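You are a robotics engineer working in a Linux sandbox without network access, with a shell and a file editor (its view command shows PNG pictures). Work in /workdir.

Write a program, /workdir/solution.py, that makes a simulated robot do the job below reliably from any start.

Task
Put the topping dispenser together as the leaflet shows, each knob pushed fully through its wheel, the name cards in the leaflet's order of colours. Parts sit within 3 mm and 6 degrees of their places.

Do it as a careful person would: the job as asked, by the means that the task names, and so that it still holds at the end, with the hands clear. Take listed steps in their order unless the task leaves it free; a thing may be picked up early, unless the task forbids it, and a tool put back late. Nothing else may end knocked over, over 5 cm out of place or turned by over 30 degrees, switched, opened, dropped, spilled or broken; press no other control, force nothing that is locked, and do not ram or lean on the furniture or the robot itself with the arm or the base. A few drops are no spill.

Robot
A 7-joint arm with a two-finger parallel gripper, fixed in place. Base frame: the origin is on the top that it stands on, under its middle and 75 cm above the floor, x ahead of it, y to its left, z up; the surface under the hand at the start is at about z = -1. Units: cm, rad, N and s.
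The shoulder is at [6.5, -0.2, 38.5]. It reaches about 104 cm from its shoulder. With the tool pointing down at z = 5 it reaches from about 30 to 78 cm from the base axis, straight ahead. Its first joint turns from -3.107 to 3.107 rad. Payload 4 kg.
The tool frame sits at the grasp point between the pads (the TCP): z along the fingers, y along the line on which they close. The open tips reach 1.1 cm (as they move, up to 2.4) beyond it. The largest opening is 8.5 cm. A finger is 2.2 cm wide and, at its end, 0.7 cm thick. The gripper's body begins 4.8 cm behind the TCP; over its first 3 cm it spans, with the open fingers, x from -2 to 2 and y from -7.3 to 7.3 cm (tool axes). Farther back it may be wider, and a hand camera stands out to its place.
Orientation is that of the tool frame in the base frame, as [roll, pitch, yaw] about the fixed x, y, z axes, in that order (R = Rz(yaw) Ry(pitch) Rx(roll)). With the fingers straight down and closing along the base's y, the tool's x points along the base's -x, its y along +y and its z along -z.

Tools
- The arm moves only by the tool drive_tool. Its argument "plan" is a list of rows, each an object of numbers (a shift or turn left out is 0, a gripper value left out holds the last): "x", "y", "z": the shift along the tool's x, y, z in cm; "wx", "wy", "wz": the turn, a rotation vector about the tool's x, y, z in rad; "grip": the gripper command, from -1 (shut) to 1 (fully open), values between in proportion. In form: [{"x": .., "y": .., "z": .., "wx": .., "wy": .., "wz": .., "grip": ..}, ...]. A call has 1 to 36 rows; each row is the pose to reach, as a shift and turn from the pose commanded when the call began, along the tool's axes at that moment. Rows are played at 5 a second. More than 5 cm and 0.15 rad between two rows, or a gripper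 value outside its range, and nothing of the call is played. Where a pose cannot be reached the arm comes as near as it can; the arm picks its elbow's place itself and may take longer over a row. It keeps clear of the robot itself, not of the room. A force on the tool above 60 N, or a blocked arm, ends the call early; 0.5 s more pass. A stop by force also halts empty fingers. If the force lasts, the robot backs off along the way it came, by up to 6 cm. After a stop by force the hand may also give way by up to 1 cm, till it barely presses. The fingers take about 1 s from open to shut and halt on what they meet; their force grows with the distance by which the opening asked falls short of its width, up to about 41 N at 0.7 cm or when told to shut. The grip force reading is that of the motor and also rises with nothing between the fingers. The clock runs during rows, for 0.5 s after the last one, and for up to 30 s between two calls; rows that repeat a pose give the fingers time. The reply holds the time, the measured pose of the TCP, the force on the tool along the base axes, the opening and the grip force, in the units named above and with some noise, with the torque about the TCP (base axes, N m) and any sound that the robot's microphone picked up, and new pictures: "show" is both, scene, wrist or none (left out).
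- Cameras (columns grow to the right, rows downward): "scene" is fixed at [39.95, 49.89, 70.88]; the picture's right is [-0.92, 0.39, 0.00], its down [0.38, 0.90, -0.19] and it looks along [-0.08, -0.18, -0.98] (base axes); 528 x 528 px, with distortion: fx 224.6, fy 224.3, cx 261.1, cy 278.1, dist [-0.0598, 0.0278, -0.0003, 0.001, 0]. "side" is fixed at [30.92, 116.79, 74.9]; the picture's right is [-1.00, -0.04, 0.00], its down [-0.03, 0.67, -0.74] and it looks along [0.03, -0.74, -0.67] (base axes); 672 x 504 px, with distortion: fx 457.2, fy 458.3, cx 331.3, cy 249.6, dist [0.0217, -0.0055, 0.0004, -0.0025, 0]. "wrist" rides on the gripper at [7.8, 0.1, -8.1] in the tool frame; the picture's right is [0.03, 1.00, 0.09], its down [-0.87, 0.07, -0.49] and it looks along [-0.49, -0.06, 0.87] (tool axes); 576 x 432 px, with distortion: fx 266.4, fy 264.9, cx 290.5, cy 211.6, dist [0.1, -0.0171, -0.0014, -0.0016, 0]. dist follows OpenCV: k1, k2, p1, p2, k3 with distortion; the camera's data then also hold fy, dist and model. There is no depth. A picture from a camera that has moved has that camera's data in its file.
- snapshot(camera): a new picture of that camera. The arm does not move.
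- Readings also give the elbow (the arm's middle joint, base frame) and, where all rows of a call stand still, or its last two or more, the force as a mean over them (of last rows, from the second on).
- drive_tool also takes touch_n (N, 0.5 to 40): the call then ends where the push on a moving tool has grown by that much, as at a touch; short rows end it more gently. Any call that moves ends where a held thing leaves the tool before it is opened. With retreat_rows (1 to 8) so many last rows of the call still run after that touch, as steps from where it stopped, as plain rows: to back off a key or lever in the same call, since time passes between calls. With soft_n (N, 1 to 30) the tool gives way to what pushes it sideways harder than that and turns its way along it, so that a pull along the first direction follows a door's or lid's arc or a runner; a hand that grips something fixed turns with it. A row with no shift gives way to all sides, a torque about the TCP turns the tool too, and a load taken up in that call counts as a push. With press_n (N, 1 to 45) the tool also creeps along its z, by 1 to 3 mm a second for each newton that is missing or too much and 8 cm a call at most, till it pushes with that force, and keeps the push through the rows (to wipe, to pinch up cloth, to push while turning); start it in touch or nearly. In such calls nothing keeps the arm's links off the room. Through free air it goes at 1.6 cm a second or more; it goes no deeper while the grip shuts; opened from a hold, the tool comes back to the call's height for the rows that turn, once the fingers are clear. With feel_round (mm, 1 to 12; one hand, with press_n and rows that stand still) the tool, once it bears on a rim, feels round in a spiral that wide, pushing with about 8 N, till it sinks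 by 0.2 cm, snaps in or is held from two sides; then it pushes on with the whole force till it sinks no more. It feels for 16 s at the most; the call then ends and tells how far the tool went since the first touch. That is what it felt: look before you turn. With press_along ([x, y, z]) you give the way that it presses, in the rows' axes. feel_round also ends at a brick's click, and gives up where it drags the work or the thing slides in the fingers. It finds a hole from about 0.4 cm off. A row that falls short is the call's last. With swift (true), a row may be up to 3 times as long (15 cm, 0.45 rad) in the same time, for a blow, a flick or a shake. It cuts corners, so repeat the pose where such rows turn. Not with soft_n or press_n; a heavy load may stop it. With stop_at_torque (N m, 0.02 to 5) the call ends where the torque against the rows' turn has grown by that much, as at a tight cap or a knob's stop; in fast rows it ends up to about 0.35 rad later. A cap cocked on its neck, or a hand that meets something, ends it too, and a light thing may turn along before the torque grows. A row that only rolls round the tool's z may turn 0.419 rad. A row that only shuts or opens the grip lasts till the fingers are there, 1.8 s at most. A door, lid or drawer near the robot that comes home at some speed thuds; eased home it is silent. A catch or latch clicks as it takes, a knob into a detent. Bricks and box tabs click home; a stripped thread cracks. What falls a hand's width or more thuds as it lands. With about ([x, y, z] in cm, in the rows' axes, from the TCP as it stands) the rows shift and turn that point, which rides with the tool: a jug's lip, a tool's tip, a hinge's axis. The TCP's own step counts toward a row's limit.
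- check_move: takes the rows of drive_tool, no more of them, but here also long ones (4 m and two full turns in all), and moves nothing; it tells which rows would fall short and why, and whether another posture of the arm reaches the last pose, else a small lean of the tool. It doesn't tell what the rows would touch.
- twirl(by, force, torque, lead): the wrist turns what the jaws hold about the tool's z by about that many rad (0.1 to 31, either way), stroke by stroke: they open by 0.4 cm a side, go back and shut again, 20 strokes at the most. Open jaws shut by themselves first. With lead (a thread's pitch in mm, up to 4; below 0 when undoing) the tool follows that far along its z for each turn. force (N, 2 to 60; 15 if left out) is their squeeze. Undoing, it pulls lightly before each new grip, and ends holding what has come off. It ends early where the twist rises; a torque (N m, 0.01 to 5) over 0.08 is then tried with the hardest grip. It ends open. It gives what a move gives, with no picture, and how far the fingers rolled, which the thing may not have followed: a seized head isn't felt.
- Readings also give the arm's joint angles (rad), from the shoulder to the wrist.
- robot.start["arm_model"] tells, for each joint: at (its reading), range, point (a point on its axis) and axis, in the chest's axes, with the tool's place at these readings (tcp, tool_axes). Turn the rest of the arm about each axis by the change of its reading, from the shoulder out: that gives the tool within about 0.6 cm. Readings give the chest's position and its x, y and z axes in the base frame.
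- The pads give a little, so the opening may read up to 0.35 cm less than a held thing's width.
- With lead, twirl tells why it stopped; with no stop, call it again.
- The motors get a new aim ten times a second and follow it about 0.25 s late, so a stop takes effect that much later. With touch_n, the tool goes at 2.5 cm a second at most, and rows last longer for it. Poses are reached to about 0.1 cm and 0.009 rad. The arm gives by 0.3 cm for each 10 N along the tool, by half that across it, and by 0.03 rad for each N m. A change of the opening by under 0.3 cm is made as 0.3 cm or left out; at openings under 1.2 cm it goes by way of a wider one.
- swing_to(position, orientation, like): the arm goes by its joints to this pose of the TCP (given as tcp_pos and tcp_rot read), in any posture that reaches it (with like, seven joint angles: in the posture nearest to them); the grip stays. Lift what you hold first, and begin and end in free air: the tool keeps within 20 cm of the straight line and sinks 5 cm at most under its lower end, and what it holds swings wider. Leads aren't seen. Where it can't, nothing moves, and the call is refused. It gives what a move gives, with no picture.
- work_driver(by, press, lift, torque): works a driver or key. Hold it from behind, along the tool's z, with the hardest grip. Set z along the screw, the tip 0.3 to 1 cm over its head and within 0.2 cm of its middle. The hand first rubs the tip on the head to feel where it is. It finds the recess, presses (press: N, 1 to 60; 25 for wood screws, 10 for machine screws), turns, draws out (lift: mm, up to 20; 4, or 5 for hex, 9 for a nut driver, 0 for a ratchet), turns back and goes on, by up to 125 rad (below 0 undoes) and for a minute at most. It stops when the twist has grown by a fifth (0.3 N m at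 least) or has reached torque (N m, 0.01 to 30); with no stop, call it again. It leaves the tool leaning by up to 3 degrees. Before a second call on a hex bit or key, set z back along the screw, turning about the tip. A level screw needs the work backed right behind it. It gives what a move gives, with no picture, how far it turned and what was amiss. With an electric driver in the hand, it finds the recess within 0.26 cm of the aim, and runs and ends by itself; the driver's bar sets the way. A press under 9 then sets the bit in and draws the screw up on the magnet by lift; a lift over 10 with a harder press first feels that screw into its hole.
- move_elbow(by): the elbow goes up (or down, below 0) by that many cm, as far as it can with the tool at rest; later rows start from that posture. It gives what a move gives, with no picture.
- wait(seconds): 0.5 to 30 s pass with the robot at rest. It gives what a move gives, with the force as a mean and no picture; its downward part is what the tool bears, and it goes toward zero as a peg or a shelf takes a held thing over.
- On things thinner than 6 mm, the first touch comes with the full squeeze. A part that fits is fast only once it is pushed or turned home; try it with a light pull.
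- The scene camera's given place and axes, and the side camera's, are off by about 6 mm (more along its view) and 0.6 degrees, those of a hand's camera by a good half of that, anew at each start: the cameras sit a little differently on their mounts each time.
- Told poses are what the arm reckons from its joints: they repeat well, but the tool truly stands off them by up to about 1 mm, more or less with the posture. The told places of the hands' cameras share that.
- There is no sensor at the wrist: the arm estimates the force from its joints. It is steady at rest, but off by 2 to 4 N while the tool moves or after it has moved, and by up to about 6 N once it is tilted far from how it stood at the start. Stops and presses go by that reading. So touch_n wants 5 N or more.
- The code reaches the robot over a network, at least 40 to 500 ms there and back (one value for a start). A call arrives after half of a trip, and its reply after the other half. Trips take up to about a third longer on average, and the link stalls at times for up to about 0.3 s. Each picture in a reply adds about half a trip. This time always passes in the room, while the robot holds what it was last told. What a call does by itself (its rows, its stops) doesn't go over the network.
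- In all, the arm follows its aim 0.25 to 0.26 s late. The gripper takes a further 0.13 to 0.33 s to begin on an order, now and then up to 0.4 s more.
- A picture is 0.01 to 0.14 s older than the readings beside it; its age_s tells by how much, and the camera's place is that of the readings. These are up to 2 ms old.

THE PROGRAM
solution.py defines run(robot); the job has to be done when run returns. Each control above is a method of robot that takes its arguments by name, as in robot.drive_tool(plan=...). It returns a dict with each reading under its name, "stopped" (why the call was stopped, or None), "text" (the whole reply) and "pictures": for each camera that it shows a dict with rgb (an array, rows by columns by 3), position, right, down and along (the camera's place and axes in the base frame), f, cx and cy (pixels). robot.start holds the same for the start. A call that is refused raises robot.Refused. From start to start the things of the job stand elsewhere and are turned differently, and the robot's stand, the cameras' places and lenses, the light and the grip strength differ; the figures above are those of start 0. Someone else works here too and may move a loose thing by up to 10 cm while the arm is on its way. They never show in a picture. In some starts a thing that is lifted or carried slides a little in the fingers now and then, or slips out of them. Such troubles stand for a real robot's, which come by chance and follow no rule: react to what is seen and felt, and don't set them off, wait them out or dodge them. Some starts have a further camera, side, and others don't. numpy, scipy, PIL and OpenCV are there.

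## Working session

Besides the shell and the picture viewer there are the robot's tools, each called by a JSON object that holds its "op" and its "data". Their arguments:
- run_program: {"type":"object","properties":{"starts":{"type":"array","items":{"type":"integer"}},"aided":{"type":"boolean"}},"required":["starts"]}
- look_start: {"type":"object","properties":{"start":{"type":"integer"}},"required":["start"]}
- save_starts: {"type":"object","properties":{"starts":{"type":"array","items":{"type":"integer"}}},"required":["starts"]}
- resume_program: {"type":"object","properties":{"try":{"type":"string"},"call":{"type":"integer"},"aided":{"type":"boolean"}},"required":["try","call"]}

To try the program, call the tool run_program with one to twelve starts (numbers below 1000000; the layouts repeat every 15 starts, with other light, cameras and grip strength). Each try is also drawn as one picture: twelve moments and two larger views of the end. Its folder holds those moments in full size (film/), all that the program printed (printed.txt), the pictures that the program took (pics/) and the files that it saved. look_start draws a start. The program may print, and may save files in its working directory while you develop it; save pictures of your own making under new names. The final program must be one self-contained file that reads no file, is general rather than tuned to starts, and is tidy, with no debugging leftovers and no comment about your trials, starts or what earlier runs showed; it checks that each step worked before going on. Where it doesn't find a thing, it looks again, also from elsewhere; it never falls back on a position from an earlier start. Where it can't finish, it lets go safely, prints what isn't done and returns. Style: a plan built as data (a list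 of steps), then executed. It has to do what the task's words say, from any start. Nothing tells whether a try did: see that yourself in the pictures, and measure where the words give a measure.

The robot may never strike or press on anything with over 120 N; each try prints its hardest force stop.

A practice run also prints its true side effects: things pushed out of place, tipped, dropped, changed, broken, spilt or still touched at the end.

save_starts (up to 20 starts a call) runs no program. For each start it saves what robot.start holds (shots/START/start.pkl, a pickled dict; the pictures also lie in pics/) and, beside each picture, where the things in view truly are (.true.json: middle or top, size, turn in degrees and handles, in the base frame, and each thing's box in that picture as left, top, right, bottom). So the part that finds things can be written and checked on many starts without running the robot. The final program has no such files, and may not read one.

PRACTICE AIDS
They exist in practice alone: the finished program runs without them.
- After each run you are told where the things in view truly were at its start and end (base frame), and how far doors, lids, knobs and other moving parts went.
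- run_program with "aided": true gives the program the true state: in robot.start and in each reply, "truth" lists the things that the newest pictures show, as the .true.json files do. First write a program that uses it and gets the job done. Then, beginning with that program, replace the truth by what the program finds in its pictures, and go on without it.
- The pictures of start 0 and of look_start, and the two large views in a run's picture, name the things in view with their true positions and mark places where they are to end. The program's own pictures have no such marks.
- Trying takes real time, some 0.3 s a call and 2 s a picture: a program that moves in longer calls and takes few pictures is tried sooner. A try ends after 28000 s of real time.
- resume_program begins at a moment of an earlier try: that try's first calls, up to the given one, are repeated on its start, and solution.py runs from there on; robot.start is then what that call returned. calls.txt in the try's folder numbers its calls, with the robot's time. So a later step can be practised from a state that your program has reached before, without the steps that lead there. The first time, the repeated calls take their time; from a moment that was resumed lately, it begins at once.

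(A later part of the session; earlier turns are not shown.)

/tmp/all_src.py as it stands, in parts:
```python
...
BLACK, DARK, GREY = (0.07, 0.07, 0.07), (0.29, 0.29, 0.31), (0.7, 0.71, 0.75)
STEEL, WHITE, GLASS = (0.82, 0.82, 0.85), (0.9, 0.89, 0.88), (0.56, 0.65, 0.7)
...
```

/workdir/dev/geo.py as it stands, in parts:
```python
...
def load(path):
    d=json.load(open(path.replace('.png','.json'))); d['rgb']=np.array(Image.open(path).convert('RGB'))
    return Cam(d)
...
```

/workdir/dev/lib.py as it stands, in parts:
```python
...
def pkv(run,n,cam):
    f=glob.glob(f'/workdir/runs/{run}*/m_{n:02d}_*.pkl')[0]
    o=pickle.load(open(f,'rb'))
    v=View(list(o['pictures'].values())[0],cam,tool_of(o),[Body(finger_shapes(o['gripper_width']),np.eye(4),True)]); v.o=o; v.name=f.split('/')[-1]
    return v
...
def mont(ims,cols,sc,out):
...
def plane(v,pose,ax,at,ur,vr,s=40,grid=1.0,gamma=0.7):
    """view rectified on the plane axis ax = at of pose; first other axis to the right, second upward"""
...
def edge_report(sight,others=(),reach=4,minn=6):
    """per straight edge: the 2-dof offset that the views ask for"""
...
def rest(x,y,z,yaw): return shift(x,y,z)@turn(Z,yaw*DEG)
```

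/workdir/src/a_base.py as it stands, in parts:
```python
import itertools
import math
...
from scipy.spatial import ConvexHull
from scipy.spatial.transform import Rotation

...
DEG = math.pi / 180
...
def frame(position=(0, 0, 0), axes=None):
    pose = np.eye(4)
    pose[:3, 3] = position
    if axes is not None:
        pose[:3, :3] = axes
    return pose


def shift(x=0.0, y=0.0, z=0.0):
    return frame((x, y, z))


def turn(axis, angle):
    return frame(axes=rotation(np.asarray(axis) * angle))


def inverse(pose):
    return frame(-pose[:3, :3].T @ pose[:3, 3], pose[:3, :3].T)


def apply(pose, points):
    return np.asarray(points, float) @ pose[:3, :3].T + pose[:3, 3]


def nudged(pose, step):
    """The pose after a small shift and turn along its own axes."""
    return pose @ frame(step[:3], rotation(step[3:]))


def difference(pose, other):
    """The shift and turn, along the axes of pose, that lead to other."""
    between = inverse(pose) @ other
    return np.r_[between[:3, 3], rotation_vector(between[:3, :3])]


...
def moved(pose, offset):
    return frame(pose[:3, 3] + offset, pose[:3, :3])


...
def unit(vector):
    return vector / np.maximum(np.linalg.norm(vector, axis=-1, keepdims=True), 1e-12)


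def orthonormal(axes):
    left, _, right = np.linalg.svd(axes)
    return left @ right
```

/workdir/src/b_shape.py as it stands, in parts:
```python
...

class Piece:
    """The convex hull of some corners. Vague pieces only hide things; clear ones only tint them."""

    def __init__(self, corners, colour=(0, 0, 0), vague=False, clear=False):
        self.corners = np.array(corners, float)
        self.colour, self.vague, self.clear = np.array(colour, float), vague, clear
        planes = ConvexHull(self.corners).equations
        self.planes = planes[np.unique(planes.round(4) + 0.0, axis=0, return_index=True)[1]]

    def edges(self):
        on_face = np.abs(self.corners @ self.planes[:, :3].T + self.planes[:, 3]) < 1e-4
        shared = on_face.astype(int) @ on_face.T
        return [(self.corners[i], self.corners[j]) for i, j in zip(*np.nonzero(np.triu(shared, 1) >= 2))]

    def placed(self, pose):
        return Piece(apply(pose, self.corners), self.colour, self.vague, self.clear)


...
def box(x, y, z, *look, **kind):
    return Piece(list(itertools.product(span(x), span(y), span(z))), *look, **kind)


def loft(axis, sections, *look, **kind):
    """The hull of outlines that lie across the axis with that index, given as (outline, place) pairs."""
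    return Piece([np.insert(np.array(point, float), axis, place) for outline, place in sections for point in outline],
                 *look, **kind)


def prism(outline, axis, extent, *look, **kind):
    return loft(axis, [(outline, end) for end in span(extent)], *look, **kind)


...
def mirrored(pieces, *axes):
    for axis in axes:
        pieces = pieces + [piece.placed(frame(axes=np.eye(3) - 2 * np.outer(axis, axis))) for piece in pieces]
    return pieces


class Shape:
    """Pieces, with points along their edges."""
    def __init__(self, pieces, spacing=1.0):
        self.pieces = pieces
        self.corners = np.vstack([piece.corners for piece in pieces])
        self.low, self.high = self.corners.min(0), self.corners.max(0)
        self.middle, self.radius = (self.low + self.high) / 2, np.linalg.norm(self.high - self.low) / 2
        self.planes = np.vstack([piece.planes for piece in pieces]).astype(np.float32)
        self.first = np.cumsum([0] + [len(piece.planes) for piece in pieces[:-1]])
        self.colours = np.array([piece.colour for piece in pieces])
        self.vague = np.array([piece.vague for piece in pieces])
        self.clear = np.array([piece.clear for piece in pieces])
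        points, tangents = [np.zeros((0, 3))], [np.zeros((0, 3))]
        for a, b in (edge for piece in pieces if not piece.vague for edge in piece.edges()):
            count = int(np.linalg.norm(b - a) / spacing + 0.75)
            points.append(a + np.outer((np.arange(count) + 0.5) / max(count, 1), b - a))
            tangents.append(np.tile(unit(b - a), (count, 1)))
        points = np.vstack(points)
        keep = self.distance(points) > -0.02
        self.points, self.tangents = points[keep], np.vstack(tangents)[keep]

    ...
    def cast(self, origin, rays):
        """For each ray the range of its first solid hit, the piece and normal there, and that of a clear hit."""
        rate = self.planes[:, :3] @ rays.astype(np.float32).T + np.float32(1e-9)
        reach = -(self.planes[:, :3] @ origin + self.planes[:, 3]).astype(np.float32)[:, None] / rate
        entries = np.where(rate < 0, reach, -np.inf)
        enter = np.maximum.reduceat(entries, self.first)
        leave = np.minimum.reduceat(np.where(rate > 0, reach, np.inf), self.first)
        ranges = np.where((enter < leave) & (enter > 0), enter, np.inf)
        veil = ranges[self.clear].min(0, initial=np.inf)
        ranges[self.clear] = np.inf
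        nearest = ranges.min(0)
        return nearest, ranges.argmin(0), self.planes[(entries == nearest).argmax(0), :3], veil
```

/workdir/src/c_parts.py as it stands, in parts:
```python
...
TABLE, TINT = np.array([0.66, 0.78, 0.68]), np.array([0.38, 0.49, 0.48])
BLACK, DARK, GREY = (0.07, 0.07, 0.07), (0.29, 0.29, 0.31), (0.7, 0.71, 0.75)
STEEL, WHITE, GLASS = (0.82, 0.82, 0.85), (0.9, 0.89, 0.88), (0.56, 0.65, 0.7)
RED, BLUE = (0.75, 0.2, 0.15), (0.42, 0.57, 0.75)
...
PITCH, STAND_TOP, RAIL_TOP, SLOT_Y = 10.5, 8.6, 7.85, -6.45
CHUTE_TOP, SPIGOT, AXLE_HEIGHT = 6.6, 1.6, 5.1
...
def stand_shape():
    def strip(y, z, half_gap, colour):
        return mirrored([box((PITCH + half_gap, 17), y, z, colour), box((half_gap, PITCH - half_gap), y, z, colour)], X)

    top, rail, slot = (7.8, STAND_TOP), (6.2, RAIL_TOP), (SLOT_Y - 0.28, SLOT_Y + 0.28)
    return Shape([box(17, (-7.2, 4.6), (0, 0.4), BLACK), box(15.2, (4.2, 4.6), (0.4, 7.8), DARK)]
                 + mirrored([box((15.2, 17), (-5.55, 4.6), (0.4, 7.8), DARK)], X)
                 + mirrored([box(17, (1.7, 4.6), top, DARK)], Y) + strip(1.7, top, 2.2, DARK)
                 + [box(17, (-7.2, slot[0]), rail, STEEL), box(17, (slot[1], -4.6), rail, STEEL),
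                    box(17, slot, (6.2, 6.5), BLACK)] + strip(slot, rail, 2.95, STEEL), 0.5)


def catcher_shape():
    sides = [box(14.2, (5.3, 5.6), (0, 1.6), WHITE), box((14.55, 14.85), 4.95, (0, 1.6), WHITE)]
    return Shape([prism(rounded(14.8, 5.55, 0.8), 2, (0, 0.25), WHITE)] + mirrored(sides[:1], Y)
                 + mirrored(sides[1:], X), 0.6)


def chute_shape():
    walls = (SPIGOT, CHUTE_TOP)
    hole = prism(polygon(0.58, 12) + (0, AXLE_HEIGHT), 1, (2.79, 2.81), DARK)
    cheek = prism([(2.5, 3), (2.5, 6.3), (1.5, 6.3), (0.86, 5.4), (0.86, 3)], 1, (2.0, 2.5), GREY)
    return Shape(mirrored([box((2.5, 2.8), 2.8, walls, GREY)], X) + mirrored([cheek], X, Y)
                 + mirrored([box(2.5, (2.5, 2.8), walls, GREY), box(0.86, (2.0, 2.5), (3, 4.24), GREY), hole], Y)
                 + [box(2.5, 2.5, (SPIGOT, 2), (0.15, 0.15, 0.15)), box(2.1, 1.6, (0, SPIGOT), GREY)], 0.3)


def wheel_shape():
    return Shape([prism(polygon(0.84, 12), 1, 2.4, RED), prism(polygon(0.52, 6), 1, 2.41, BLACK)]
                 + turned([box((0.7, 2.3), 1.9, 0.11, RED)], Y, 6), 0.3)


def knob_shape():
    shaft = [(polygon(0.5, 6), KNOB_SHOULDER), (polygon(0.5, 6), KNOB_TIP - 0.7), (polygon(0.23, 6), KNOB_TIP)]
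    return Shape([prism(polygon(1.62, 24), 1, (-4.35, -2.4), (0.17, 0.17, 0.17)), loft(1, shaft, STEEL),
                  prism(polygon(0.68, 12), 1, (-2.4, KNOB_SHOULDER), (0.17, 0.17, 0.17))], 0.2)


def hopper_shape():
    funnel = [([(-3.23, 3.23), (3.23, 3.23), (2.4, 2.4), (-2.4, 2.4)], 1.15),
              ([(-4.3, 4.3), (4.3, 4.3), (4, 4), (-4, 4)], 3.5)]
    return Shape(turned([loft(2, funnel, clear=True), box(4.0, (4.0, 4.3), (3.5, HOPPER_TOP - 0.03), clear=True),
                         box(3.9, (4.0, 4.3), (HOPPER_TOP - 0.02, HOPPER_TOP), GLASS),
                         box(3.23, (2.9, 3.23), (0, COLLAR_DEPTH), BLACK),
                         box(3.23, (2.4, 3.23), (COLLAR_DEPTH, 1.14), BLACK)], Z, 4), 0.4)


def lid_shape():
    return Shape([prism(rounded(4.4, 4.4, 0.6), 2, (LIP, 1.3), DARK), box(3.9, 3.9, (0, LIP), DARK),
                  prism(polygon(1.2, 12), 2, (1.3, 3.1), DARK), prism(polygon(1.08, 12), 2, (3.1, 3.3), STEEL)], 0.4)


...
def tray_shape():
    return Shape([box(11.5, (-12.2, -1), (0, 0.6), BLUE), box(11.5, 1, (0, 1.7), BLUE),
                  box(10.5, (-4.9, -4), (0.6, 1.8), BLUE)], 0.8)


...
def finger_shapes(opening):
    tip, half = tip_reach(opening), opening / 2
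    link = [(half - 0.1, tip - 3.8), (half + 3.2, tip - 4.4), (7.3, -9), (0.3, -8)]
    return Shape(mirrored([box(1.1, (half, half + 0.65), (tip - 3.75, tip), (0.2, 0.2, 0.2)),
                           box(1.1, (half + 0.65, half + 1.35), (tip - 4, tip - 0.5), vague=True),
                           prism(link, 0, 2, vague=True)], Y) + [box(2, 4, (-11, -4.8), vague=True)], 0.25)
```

View /workdir/v/a.png

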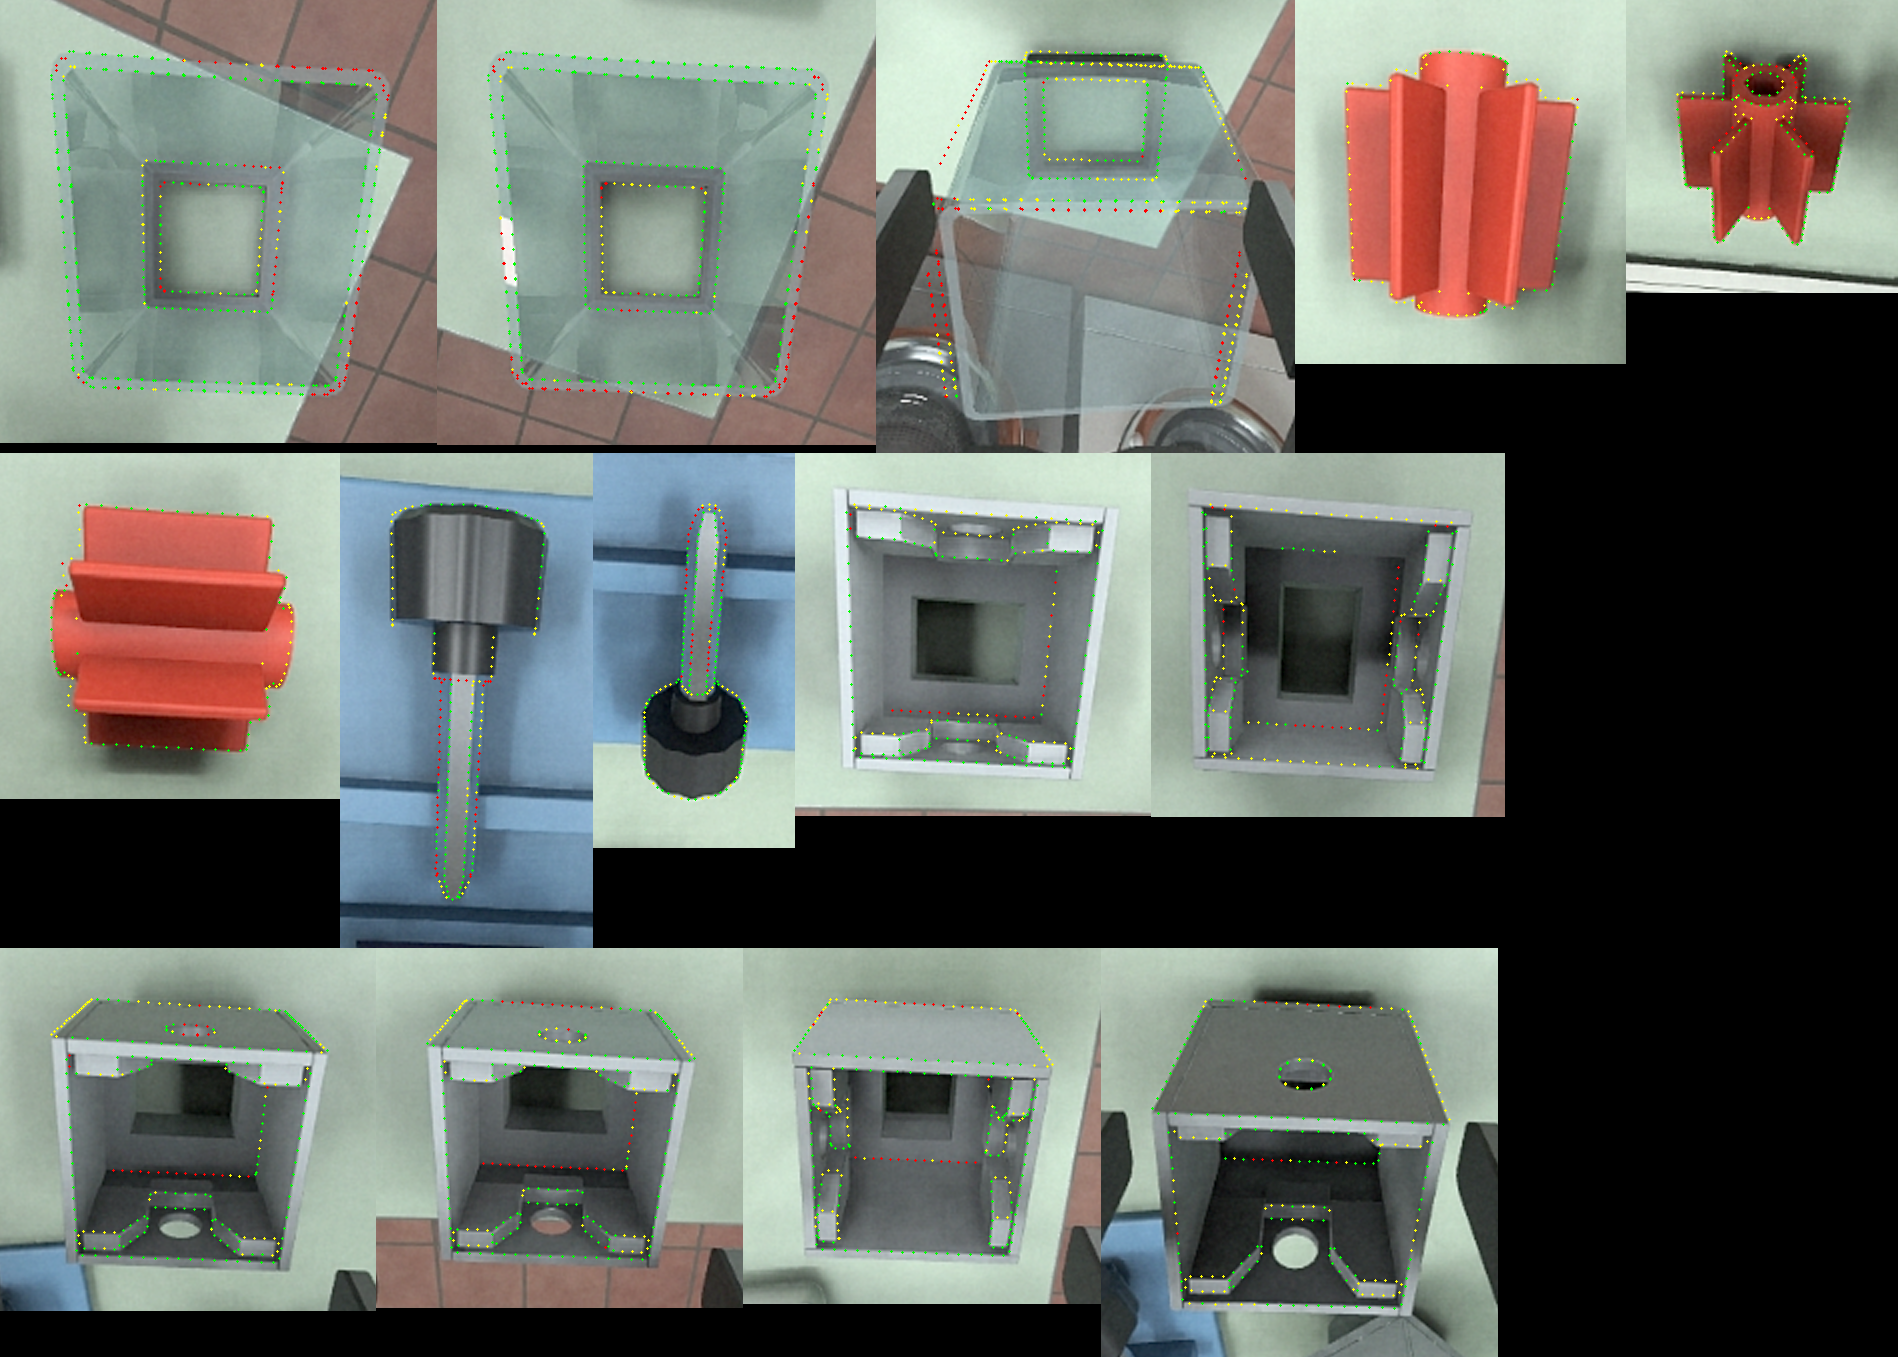

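```bash
cd /workdir; python3 - <<'E'
s=open('src/b_shape.py').read()
s=s.replace('''class Piece:
    """The convex hull of some corners. Vague pieces only hide things; clear ones only tint them."""

    def __init__(self, corners, colour=(0, 0, 0), vague=False, clear=False):
        self.corners = np.array(corners, float)
        self.colour, self.vague, self.clear = np.array(colour, float), vague, clear
''','''NOTHING, MATT, SHINY, CLEAR, VAGUE = range(5)


class Piece:
    """The convex hull of some corners. A clear piece tints what is behind it; a vague one only hides it."""

    def __init__(self, corners, colour=(0, 0, 0), finish=MATT):
        self.corners, self.colour, self.finish = np.array(corners, float), np.array(colour, float), finish
''')
s=s.replace("self.colour, self.vague, self.clear)","self.colour, self.finish)")
s=s.replace('''        self.vague = np.array([piece.vague for piece in pieces])
        self.clear = np.array([piece.clear for piece in pieces])
''','''        self.finishes = np.array([piece.finish for piece in pieces])
''')
s=s.replace("if not piece.vague for","if piece.finish != VAGUE for")
s=s.replace('''        veil = ranges[self.clear].min(0, initial=np.inf)
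        ranges[self.clear] = np.inf
''','''        veil = ranges[self.finishes == CLEAR].min(0, initial=np.inf)
        ranges[self.finishes == CLEAR] = np.inf
''')
open('src/b_shape.py','w').write(s)
s=open('src/c_parts.py').read()
s=s.replace("vague=True","finish=VAGUE").replace("clear=True","finish=CLEAR")
s=s.replace("def strip(y, z, half_gap, colour):\n        return mirrored([box((PITCH + half_gap, 17), y, z, colour), box((half_gap, PITCH - half_gap), y, z, colour)], X)",
"def strip(y, z, half_gap, *look):\n        return mirrored([box((PITCH + half_gap, 17), y, z, *look), box((half_gap, PITCH - half_gap), y, z, *look)], X)")
s=s.replace("rail, STEEL)","rail, STEEL, SHINY)").replace("2.95, STEEL)","2.95, STEEL, SHINY)").replace("loft(1, shaft, STEEL)","loft(1, shaft, STEEL, SHINY)")
a=s.index('def chute_shape'); b=s.index('def wheel_shape')
s=s[:a]+'''def chute_shape():
    walls = (SPIGOT, CHUTE_TOP)
    cheek = prism([(2.42, 3), (2.42, 6.3), (1.5, 6.3), (0.86, 5.4), (0.86, 3)], 1, (2.0, 2.5), GREY)
    return Shape(mirrored([box((2.5, 2.8), 2.8, walls, GREY)], X) + mirrored([cheek], X, Y)
                 + mirrored([box(2.5, (2.5, 2.8), walls, GREY), box(0.86, (2.0, 2.5), (3, 4.24), GREY)], Y)
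                 + [box(2.5, 2.5, (SPIGOT, 2), (0.35, 0.35, 0.37)), box(1.7, 1.2, (2, 2.01), BLACK),
                    box(2.1, 1.6, (0, SPIGOT), GREY)], 0.3)


'''+s[b:]
s=s.replace("box((0.7, 2.3), 1.9, 0.11, RED)","box((0.7, 2.3), 1.85, 0.11, RED)")
open('src/c_parts.py','w').write(s)
E
cat > src/d_view.py <<'E'

# ----------------------------------------------------------------------------------------------
# Pictures, and finding shapes in them
# ----------------------------------------------------------------------------------------------

class Camera:
    """A camera's error of mounting: its true pose is its told pose times pose."""

    def __init__(self):
        self.pose = np.eye(4)


class Body:
    """A shape at a pose, in the base frame or, if it rides with the hand, in the tool frame."""

    def __init__(self, shape, pose, in_hand=False):
        self.shape, self.pose, self.in_hand = shape, pose, in_hand


def told_pose(picture):
    return frame(picture["position"], orthonormal(np.array([picture["right"], picture["down"], picture["along"]]).T))


class View:
    def __init__(self, picture, camera, tool=None, riders=()):
        self.told, self.camera, self.tool, self.riders = told_pose(picture), camera, tool, list(riders)
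        self.focal = np.array([picture["f"], picture.get("fy", picture["f"])])
        self.centre = np.array([picture["cx"], picture["cy"]])
        self.dist = np.array(picture.get("dist", np.zeros(5)), float)
        self.rgb = np.ascontiguousarray(picture["rgb"], np.uint8)
        self.size = np.array(self.rgb.shape[1::-1])

    @property
    def pose(self):
        return self.told @ self.camera.pose

    @functools.cached_property
    def levelled(self):
        """The picture, scaled so that the commonest bright greenish colour becomes the table's."""
        colours = cv2.blur(self.rgb, (5, 5))[::6, ::6].reshape(-1, 3) + 1.0
        logs = np.log(colours)
        features = np.c_[logs[:, 1] / 0.2, (logs[:, 1] - logs[:, 0]) / 0.03, (logs[:, 1] - logs[:, 2]) / 0.03]
        weights = np.clip(logs[:, 1] - logs[:, 0], 1e-3, 0.1) * colours[:, 1] ** 2
        nearness = np.exp(-0.5 * cdist(features[::13], features, "sqeuclidean")) * weights
        likeliest = nearness[nearness.sum(1).argmax()]
        return cv2.GaussianBlur(self.rgb * np.float32(TABLE * likeliest.sum() / (likeliest @ colours)), (0, 0), 0.8)

    def pose_of(self, body):
        return self.tool @ body.pose if body.in_hand else body.pose

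    def pixels(self, local):
        """Where points given in the camera's frame show; far outside if they don't."""
        depth = np.maximum(local[..., 2], 1e-3)
        x, y = local[..., 0] / depth, local[..., 1] / depth
        r2 = x * x + y * y
        k1, k2, p1, p2, k3 = self.dist
        gain = 1 + r2 * (k1 + r2 * (k2 + r2 * k3))
        bent = np.stack([x * gain + 2 * p1 * x * y + p2 * (r2 + 2 * x * x),
                         y * gain + p1 * (r2 + 2 * y * y) + 2 * p2 * x * y], -1)
        return np.where((r2 < 2.6)[..., None], bent * self.focal + self.centre, -1000.0)

    def project(self, points):
        return self.pixels(apply(inverse(self.pose), points))

    def shows(self, pixels, margin=3):
        return ((pixels >= margin) & (pixels < self.size - 1 - margin)).all(-1)

    def trace(self, rays, bodies):
        """The range, expected colour and finish of what lies along rays (base frame)."""
        eye = self.pose[:3, 3]
        ranges, veils, colours = np.full(len(rays), 1e3), np.full(len(rays), 1e3), np.tile(TABLE, (len(rays), 1))
        finishes = np.full(len(rays), NOTHING)
        for body in bodies:
            pose, shape = self.pose_of(body), body.shape
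            towards = apply(pose, shape.middle) - eye
            near = np.flatnonzero(towards @ towards - np.maximum(rays @ towards, 0) ** 2 < shape.radius ** 2)
            if len(near):
                reach, piece, normal, veil = shape.cast(apply(inverse(pose), eye), rays[near] @ pose[:3, :3])
                first = reach < ranges[near]
                light = 0.55 + 0.45 * np.clip(normal[first] @ pose[2, :3], 0, 1)
                hit, piece = near[first], piece[first]
                ranges[hit], finishes[hit] = reach[first], shape.finishes[piece]
                colours[hit] = shape.colours[piece] * light[:, None]
                veils[near] = np.minimum(veils[near], veil)
        tinted = veils < ranges
        colours[tinted] = 0.4 * colours[tinted] + 0.6 * TINT
        return ranges, colours, np.where(tinted & (finishes == NOTHING), CLEAR, finishes)

    def expect(self, points, bodies):
        """The colour and finish that should show in line with a grid of points."""
        _, colours, finishes = self.trace(unit(points.reshape(-1, 3) - self.pose[:3, 3]), bodies)
        return colours.reshape(points.shape).astype(np.float32), finishes.reshape(points.shape[:-1])


def sample(image, pixels):
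    pixels = pixels.astype(np.float32)
    return cv2.remap(image, pixels[..., 0], pixels[..., 1], cv2.INTER_LINEAR, borderMode=cv2.BORDER_REPLICATE)


def vivid(colours):
    """Colours with their hue stressed, since shade changes it less than brightness."""
    return 2.5 * colours - 1.5 * colours.mean(-1, keepdims=True)


def matches(view, body, yaws, slide, others):
    """Turns a body about the vertical and slides it by up to slide cm; returns the best (score, pose) pairs."""
    cell = max(0.28, body.shape.radius / 24)
    rim, room = round(1.0 / cell), math.ceil(slide / cell)
    ticks = np.arange(-room - rim - int(body.shape.radius / cell), room + rim + int(body.shape.radius / cell) + 1) * cell
    middle = apply(body.pose, body.shape.middle)
    points = middle + np.stack([*np.meshgrid(ticks, ticks), np.zeros((len(ticks),) * 2)], -1)
    pixels = view.project(points)
    known, finishes = view.expect(points, list(others) + view.riders)
    seen = vivid(sample(view.levelled, pixels) - known)
    seen[(finishes == VAGUE) | ~view.shows(pixels)] = 0
    seen += np.random.default_rng(0).normal(0, 0.03, seen.shape).astype(np.float32)
    best, best_yaw = np.zeros((2 * room + 1,) * 2, np.float32), np.zeros((2 * room + 1,) * 2)
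    for yaw in yaws:
        trial = Body(body.shape, frame(middle) @ turn(Z, yaw) @ moved(body.pose, -middle))
        colours, finishes = view.expect(points[room:-room, room:-room], [trial])
        mask = cv2.dilate(np.uint8(finishes != NOTHING), np.ones((2 * rim + 1,) * 2, np.uint8))
        left, top, width, height = cv2.boundingRect(mask)
        cut = np.s_[top:top + height, left:left + width]
        score = cv2.matchTemplate(seen[top:top + height + 2 * room, left:left + width + 2 * room],
                                  vivid(cv2.GaussianBlur(colours, (0, 0), 0.7))[cut], cv2.TM_CCOEFF_NORMED,
                                  mask=mask[cut])
        best_yaw[score > best] = yaw
        best = np.fmax(best, score)
    peaks = np.argwhere((best == cv2.dilate(best, np.ones((9, 9), np.uint8))) & (best > 0.3))
    return [(float(best[row, column]), frame(middle + ((column - room) * cell, (row - room) * cell, 0))
             @ turn(Z, best_yaw[row, column]) @ moved(body.pose, -middle)) for row, column in peaks]


class Outline:
    """The edge points of a body that a view should show, with the colour step expected at each."""

    def __init__(self, view, body, others, most=400):
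        self.view, self.body = view, body
        self.points, self.tangents = body.shape.points, body.shape.tangents
        local, pixels, normals = self.locate()
        inside = np.flatnonzero(view.shows(pixels))
        local, normals = local[inside], normals[inside]
        across = np.c_[normals, np.zeros(len(local))] * local[:, 2:] * 0.6 / view.focal[0]
        rays = unit(np.vstack([local + across, local - across])) @ view.pose[:3, :3].T
        scene = [body] + [other for other in [*others, *view.riders] if other is not body]
        ranges, colours, finishes = (np.stack(np.split(part, 2)) for part in view.trace(rays, scene))
        step = colours[0] - colours[1]
        contrast, shiny = np.linalg.norm(vivid(step), axis=1), (finishes == SHINY).any(0)
        unhidden = ranges.min(0, initial=1e3) > 0.988 * np.linalg.norm(local, axis=1) - 0.05
        keep = np.flatnonzero(unhidden & (finishes != VAGUE).all(0) & (contrast > np.where(shiny, 0.1, 0.2)))
        if len(keep) > most:
            keep = keep[np.linspace(0, len(keep) - 1, most).astype(int)]
        self.points, self.tangents, self.step = self.points[inside[keep]], self.tangents[inside[keep]], unit(step[keep])
        self.either_way = (shiny & (contrast < 0.7))[keep]

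    def locate(self):
        to_camera = inverse(self.view.pose) @ self.view.pose_of(self.body)
        local = apply(to_camera, self.points)
        pixels = self.view.pixels(local)
        along = unit(self.view.pixels(local + 0.01 * self.tangents @ to_camera[:3, :3].T) - pixels)
        return local, pixels, along[:, ::-1] * (1, -1)

    def search(self, reach):
        """Finds for each point the likeliest step within reach (pixels); sets found and strength."""
        _, pixels, normals = self.locate()
        offsets = np.arange(-reach - 2, reach + 2.01, 0.5)
        spots = pixels[:, None] + offsets[:, None] * normals[:, None]
        profile = sum(sample(self.view.rgb, spots + slide * normals[:, None, ::-1] * (1, -1)).astype(np.float32)
                      for slide in (-1, 0, 1)) / 3
        slope = cv2.filter2D(profile, -1, np.array([[-1, -3, -3, 0, 3, 3, 1]]) / 12.0)[:, 3:-3]
        slope = np.where(self.either_way[:, None], np.linalg.norm(slope, axis=2) - 1.5,
                         np.einsum("nkc,nc->nk", slope, self.step))
        offsets = offsets[4:-4]
        before, here, after = slope[:, :-2], slope[:, 1:-1], slope[:, 2:]
        merit = np.where((here > before) & (here >= after) & (here > 3), np.sqrt(np.abs(here)), 0)
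        best = (merit * np.exp(-0.5 * (offsets / (0.7 * reach)) ** 2)).argmax(1)
        rows = np.arange(len(pixels))
        before, here, after = before[rows, best], here[rows, best], after[rows, best]
        offset = offsets[best] + 0.25 * (before - after) / np.minimum(before - 2 * here + after, -1e-6)
        self.strength = np.where(merit[rows, best] > 0, np.minimum(here / 12, 1), 0)
        self.found = pixels + np.where(self.strength > 0, offset, 0)[:, None] * normals

    def residuals(self):
        """Misses in pixels, and their derivatives by the body's pose and by the camera's."""
        local, pixels, normals = self.locate()
        flat = local[:, :2] / local[:, 2:]
        gain = self.view.focal[0] / local[:, 2:] * (1 + 2 * self.view.dist[0] * (flat ** 2).sum(1, keepdims=True))
        by_local = gain * np.c_[normals, -(normals * flat).sum(1)]
        by_point = by_local @ (inverse(self.view.pose) @ self.view.pose_of(self.body))[:3, :3]
        return (((self.found - pixels) * normals).sum(1), np.c_[by_point, np.cross(self.points, by_point)],
                -np.c_[by_local, np.cross(local, by_local)])

    def agreement(self):
        """How many points lie on an edge of the picture."""
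        self.search(2)
        return float((np.minimum(2 * self.strength, 1) * (np.abs(self.residuals()[0]) < 1.2)).sum())


class Belief:
    """Where a body or camera is thought to be, with the spread of that along the given axes."""

    def __init__(self, thing, cm, degrees, axes=None):
        self.thing, self.pose = thing, thing.pose
        spread = np.r_[np.broadcast_to(cm, 3), np.broadcast_to(degrees, 3) * DEG]
        to_axes = np.eye(3) if axes is None else axes.T @ thing.pose[:3, :3]
        self.root = np.kron(np.eye(2), to_axes) / spread[:, None]


def fit(sightings, beliefs, others=(), reaches=(8, 4, 2.5, 2)):
    """Moves the things of the beliefs till the bodies' edges meet those in the views.

    sightings: pairs of a view and a body. Returns the share of edge points that agree.
    """
    slots = {id(belief.thing): slice(6 * k, 6 * k + 6) for k, belief in enumerate(beliefs)}
    outlines = []
    for stage, reach in enumerate(reaches):
        if stage in (0, len(reaches) - 2):
            outlines = [Outline(view, body, others) for view, body in sightings]
            outlines = [outline for outline in outlines if len(outline.points)]
        for outline in outlines:
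            outline.search(reach)
        for _ in range(2):
            normal, pull = np.zeros((6 * len(beliefs),) * 2), np.zeros(6 * len(beliefs))
            for belief in beliefs:
                slot, information = slots[id(belief.thing)], belief.root.T @ belief.root
                normal[slot, slot] += information
                pull[slot] += information @ difference(belief.thing.pose, belief.pose)
            for outline in outlines:
                miss, by_body, by_camera = outline.residuals()
                jacobian = np.zeros((len(miss), len(pull)))
                for thing, part in ((outline.body, by_body), (outline.view.camera, by_camera)):
                    if id(thing) in slots:
                        jacobian[:, slots[id(thing)]] = part
                weight = 0.3 * outline.strength / (1 + (miss / (0.35 * reach)) ** 2)
                normal += jacobian.T @ (jacobian * weight[:, None])
                pull += jacobian.T @ (miss * weight)
            step = np.linalg.solve(normal, pull)
            for belief in beliefs:
                belief.thing.pose = nudged(belief.thing.pose, step[slots[id(belief.thing)]])
    return sum(outline.agreement() for outline in outlines) / (sum(len(outline.points) for outline in outlines) + 10)
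E
sed -i 's/^import itertools/import functools\nimport itertools/; s/^from scipy.spatial.transform/from scipy.spatial.distance import cdist\nfrom scipy.spatial.transform/' src/a_base.py
cat >> dev/lib.py <<'E'
def truth(s):
    T={}
    for f in glob.glob(f'/workdir/shots/{s%15}/pics/*.true.json'):
        for t in json.load(open(f))['things']: T[(t['name'],tuple(t['centre']))]=t
    return list(T.values())
def true_stand(s):
    t=[t for t in truth(s) if 'stand' in t['name']][0]
    return rest(t['centre'][0],t['centre'][1],t['foot_top_z'][0],t['yaw'])@shift(0,1.3,0)
E
sed -i '1i import os\nfor _k in ("OMP_NUM_THREADS","OPENBLAS_NUM_THREADS"): os.environ[_k]="1"' dev/lib.py
cat > dev/t1.py <<'E'
from lib import *
import time
cam=Camera()
K={'stand':(stand_shape(),0,np.arange(0,360,7.5),14),'catcher':(catcher_shape(),0,np.arange(0,180,6),14),'chute':(chute_shape(),0,np.arange(0,90,15),7),
'wheel':(wheel_shape(),2.07,np.arange(0,180,30),7),'lid':(lid_shape(),0,np.arange(0,90,15),7),'hopper':(hopper_shape(),0,np.arange(0,90,15),7),'tray':(tray_shape(),0,np.arange(0,360,10),14)}
for s in (15,17):
    vs=[pkv(f'009_start{s}',n,cam) for n in range(1,8)]
    S=true_stand(s); T=S[2,3]
    for name,(shape,h,yaws,slide) in K.items():
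        t0=time.time(); C=[]
        for x in np.arange(-50,66,2*slide):
            for y in np.arange(-28,22,2*slide):
                p=apply(S,(x,y,h)); 
                cost=[]
                for v in vs:
                    px=v.project(p); d=p-v.pose[:3,3]
                    if v.shows(px,20) and px[1]<270: cost.append((np.linalg.norm(d),id(v),v))
                if not cost: continue
                v=min(cost)[2]
                b=Body(shape,frame(p)); b.pose=moved(b.pose,-shape.middle*(1,1,0))
                C+=matches(v,b,yaws*DEG,slide,[])
        t1=time.time()
        C.sort(key=lambda c:-c[0]); keep=[]
        for c in C:
            if all(np.linalg.norm(c[1][:2,3]-k[1][:2,3])>2.5 for k in keep): keep.append(c)
        out=[]
        for sc,p in keep[:8]:
            b=Body(shape,p); near=sorted([v for v in vs if v.shows(v.project(p[:3,3]),10)],key=lambda v:np.linalg.norm(v.pose[:3,3]-p[:3,3]))[:3]
            ag=fit([(v,b) for v in near],[Belief(b,(1,1,0.3),(0.3,0.3,10),np.eye(3))],reaches=(6,4,2.5,2))
            mid=apply(b.pose,shape.middle)
            d=min([np.linalg.norm(mid[:2]-t['centre'][:2]) for t in truth(s) if t['name'].endswith(name)]+[99])
            out.append(f'{sc:.2f}/{ag:.2f}'+(f'[{d:.1f}]' if d<2 else f'({mid[0]:.0f},{mid[1]:.0f})'))
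        print(s,name,f'{t1-t0:.1f}s {time.time()-t1:.1f}s',' '.join(out))
E
cd dev; python3 t1.py
```

```text
15 stand 4.5s 0.8s 0.76/0.18(35,-25) 0.74/0.91[0.4] 0.66/0.13(57,30) 0.63/0.15(62,10) 0.62/0.09(73,26) 0.61/0.09(59,72) 0.59/0.12(78,-6) 0.59/0.24(49,-18)
15 catcher 2.4s 0.2s 0.71/0.87[0.5] 0.41/0.22(26,-2) 0.39/0.23(14,28) 0.38/0.25(35,-33) 0.35/0.17(28,-35) 0.34/0.00(50,103) 0.33/0.21(25,-15) 0.33/0.11(33,41)
15 chute 2.1s 0.3s 0.86/0.88[0.4] 0.79/0.87[0.5] 0.74/0.12(26,27) 0.73/0.11(24,38) 0.71/0.31[0.4] 0.64/0.32(30,57) 0.59/0.10(26,17) 0.59/0.28(5,38)
15 wheel 1.7s 0.1s 0.91/0.86[0.6] 0.90/0.82[0.8] 0.86/0.90(37,81) 0.53/0.34(30,58) 0.50/0.12(42,86) 0.48/0.34(11,49) 0.48/0.31(29,67) 0.47/0.31(9,75)
15 lid 2.2s 0.2s 0.91/0.95[0.5] 0.84/0.89[0.3] 0.80/0.78(18,9) 0.59/0.32(29,-12) 0.59/0.37(57,-3) 0.57/0.43(42,-9) 0.48/0.26(27,-25) 0.48/0.24(24,27)
15 hopper 2.5s 0.6s 0.76/0.79(29,-11) 0.57/0.26(49,16) 0.55/0.34(30,-13) 0.52/0.21(24,41) 0.49/0.33(27,-12) 0.48/0.71[0.4] 0.48/0.20(10,72) 0.47/0.26(39,3)
15 tray 3.2s 0.0s 0.51/0.61(25,66)
17 stand 4.1s 0.8s 0.79/0.86[0.4] 0.72/0.18(10,-39) 0.71/0.23(7,-37) 0.69/0.19(-2,-29) 0.67/0.17(54,-30) 0.64/0.15(67,-11) 0.62/0.60(44,21) 0.62/0.17(73,-3)
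17 catcher 2.2s 0.3s 0.79/0.81[0.5] 0.44/0.36(52,-7) 0.40/0.24(19,-17) 0.39/0.21(62,10) 0.38/0.14(37,5) 0.38/0.29(26,-36) 0.37/0.21(6,-22) 0.36/0.13(-8,-14)
17 chute 2.0s 0.4s 0.76/0.16(41,22) 0.74/0.11(34,14) 0.73/0.39[0.6] 0.65/0.09(23,5) 0.60/0.28(55,58) 0.60/0.80[1.0] 0.60/0.27(48,49) 0.60/0.28(38,45)
17 wheel 1.7s 0.2s 0.92/0.75[0.6] 0.91/0.50(53,31) 0.84/0.75[0.9] 0.51/0.14(24,5) 0.51/0.16(33,14) 0.51/0.17(41,23) 0.50/0.31(74,32) 0.46/0.36(65,47)
17 lid 2.1s 0.2s 0.89/0.83(24,-9) 0.88/0.85[0.5] 0.84/0.80[0.5] 0.60/0.32(13,-23) 0.56/0.34(24,-29) 0.53/0.38(34,-34) 0.53/0.20(30,13) 0.51/0.16(6,14)
17 hopper 2.5s 0.7s 0.66/0.71[0.4] 0.66/0.70(13,-24) 0.56/0.64[0.5] 0.51/0.25(44,23) 0.51/0.15(36,-17) 0.48/0.16(25,-10) 0.47/0.18(46,-24) 0.47/0.20(64,47)
17 tray 2.8s 0.1s 0.52/0.50(67,28) 0.30/0.18(6,-3)
```

```bash
cd /workdir/dev; cat > m4.py <<'E'
from lib import *
cam=Camera()
def pv(f):
    j=json.load(open(f[:-4]+'.json')); j['rgb']=np.array(Image.open(f).convert('RGB')); return View(j,cam)
print(sorted(os.listdir('/workdir/runs/003_start0/pics')))
vs=[pv(f) for f in sorted(glob.glob('/workdir/runs/003_start0/pics/*wrist.png'))]
a,b=np.array([11,29.2,-1]),np.array([-1.7,68.7,-1])
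yaw=math.atan2(*(b-a)[1::-1])
P=frame((a+b)/2)@turn(Z,yaw)@turn(X,64*DEG)
sh=Shape([box(20.75,(0,30.6),(-0.2,0),WHITE,SHINY)],0.7)
B=Body(sh,P)
sv=[pkv('009_start15',n,cam) for n in (1,2)]
print(fit([(v,B) for v in vs+sv],[Belief(B,2,(5,0.1,5))],reaches=(20,14,10,8,4,2.5,2)),B.pose,math.asin(B.pose[2,1])/DEG)
edge_report([(v,B) for v in vs+sv],reach=8)
ims=[plane(v,B.pose,2,0,(-22,22),(-1,33),s=17,grid=2) for v in (vs[1],vs[-1],sv[0],vs[2])]
mont(ims,2,1,'a.png')
E
python3 m4.py
```

```text
['000_scene.json', '000_scene.png', '000_side.json', '000_side.png', '000_wrist.json', '000_wrist.png', '002_wrist.json', '002_wrist.png', '004_wrist.json', '004_wrist.png', '006_wrist.json', '006_wrist.png', '007_wrist.json', '007_wrist.png', '008_wrist.json', '008_wrist.png', '010_wrist.json', '010_wrist.png', '011_wrist.json', '011_wrist.png', '012_wrist.json', '012_wrist.png']
0.5454393034016256 [[-0.303 -0.442  0.844  4.224]
 [ 0.953 -0.134  0.272 48.439]
 [-0.007  0.887  0.461 -1.591]
 [ 0.     0.     0.     1.   ]] 62.524382518084444
[0. 1. 0.] [-20.75   0.    -0.2 ] n 94 -> [-20.72   0.05   0.26] sd [0.03 0.48 0.12]
[0. 1. 0.] [-20.75   0.     0.  ] n 244 -> [-20.78   0.49  -0.19] sd [0.02 0.41 0.05]
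[0. 1. 0.] [20.75  0.    0.  ] n 176 -> [20.59 -0.19  0.27] sd [0.04 0.38 0.06]
[1. 0. 0.] [ 0.   0.  -0.2] n 60 -> [-0.    0.16 -0.29] sd [0.5  0.25 0.43]
[1. 0. 0.] [0. 0. 0.] n 338 -> [-0.58  0.56  0.45] sd [0.3  0.05 0.04]
[1. 0. 0.] [ 0.  30.6 -0.2] n 79 -> [-0.23 30.63 -0.68] sd [0.29 0.01 0.06]
[1. 0. 0.] [ 0.  30.6  0. ] n 178 -> [ 0.02 30.62 -0.71] sd [0.17 0.01 0.04]
```

View /workdir/v/a.png

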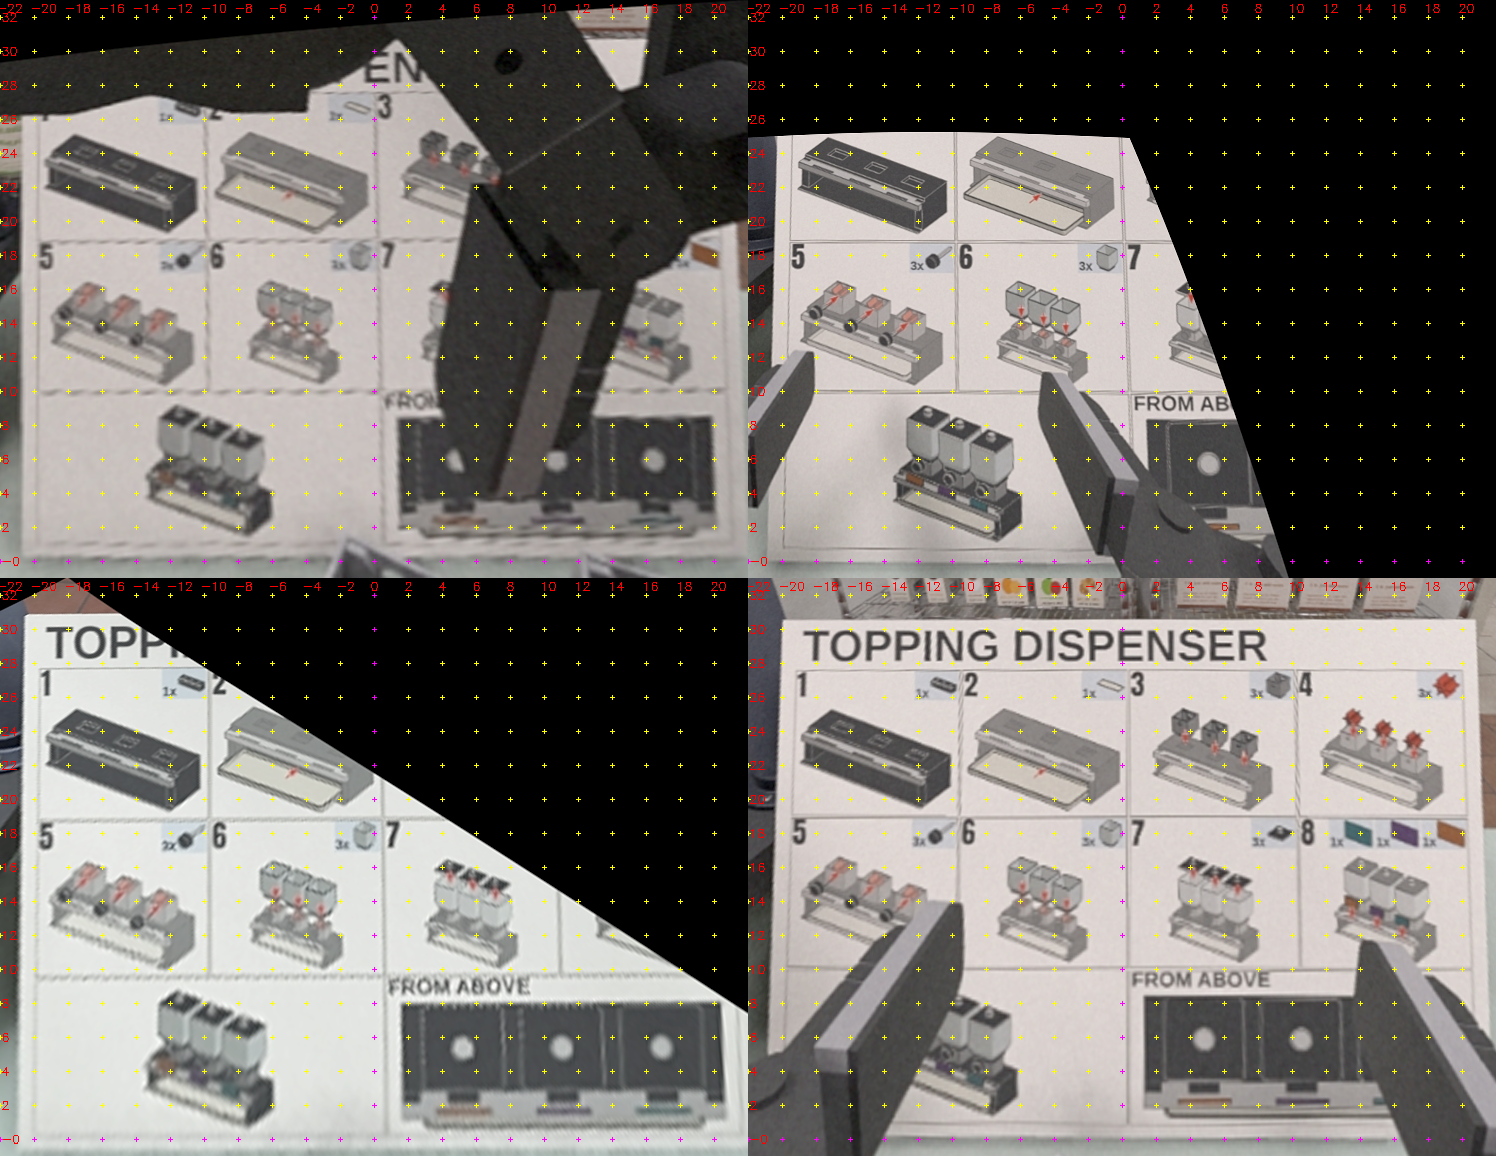

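```bash
cd /workdir/dev; cat > m4.py <<'E'
from lib import *
cam=Camera()
def pv(f):
    j=json.load(open(f[:-4]+'.json')); j['rgb']=np.array(Image.open(f).convert('RGB')); return View(j,cam)
vs=[pv(f) for f in sorted(glob.glob('/workdir/runs/003_start0/pics/*wrist.png'))]
P=frame((4.5,48.55,-1))@turn(Z,107.7*DEG)@turn(X,60*DEG)
sh=Shape([box(20.7,(0,30.2),(-0.2,0),WHITE,SHINY),box((1.4,19.6),(3.1,7.9),(0,0.01),DARK)],0.7)
B=Body(sh,P)
sv=[pkv('009_start15',n,cam) for n in (1,2)]
print(fit([(v,B) for v in vs],[Belief(B,2,(5,0.1,5)),Belief(cam,0.35,0.35)],reaches=(14,10,8,4,2.5,2)),B.pose,math.asin(B.pose[2,1])/DEG,difference(np.eye(4),cam.pose))
edge_report([(v,B) for v in vs],reach=5)
p=apply(B.pose,(10.5,3,0))
vs.sort(key=lambda v:np.linalg.norm(v.pose[:3,3]-p)+(0 if v.shows(v.project(p),30) and v.project(p)[1]<290 else 100))
ims=[plane(v,B.pose,2,0,(0,21),(0,9.5),s=70,grid=1,gamma=1) for v in vs[:2]]
mont(ims,1,1,'a.png')
E
python3 m4.py
```

```text
0.6713222816690472 [[-0.304 -0.484  0.821  4.555]
 [ 0.953 -0.155  0.261 48.455]
 [ 0.001  0.861  0.508 -0.598]
 [ 0.     0.     0.     1.   ]] 59.47076734920276 [-0.241 -0.075 -0.358 -0.     0.004 -0.006]
[0. 1. 0.] [-20.7   0.   -0.2] n 37 -> [-20.73  -0.06  -0.2 ] sd [0.1  0.5  0.49]
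[0. 1. 0.] [-20.7   0.    0. ] n 161 -> [-20.71  -0.09  -0.02] sd [0.03 0.24 0.05]
[0. 1. 0.] [1.4 0.  0. ] n 39 -> [ 1.33 -0.03  0.12] sd [0.02 0.5  0.04]
[0. 1. 0.] [1.4  0.   0.01] n 39 -> [ 1.33 -0.04  0.12] sd [0.02 0.5  0.04]
[0. 1. 0.] [19.6  0.   0. ] n 30 -> [19.64 -0.06  0.17] sd [0.03 0.48 0.04]
[0. 1. 0.] [19.6   0.    0.01] n 30 -> [19.64 -0.06  0.17] sd [0.03 0.48 0.04]
[0. 1. 0.] [20.7  0.   0. ] n 149 -> [20.72 -0.02 -0.05] sd [0.02 0.27 0.04]
[1. 0. 0.] [ 0.   0.  -0.2] n 59 -> [-0.01 -0.07 -0.17] sd [0.5  0.22 0.45]
[1. 0. 0.] [0. 0. 0.] n 239 -> [-0.44  0.04  0.03] sd [0.27 0.04 0.04]
[1. 0. 0.] [0.  3.1 0. ] n 116 -> [-0.27  3.11  0.02] sd [0.37 0.07 0.08]
[1. 0. 0.] [0.   3.1  0.01] n 115 -> [-0.28  3.1   0.02] sd [0.37 0.08 0.08]
[1. 0. 0.] [0.  7.9 0. ] n 131 -> [-0.36  8.07  0.2 ] sd [0.34 0.04 0.05]
[1. 0. 0.] [0.   7.9  0.01] n 131 -> [-0.37  8.08  0.2 ] sd [0.34 0.04 0.05]
[1. 0. 0.] [ 0.  30.2 -0.2] n 69 -> [ 0.01 30.21 -0.17] sd [0.29 0.06 0.45]
[1. 0. 0.] [ 0.  30.2  0. ] n 173 -> [ 0.14 30.17  0.09] sd [0.12 0.02 0.12]
```

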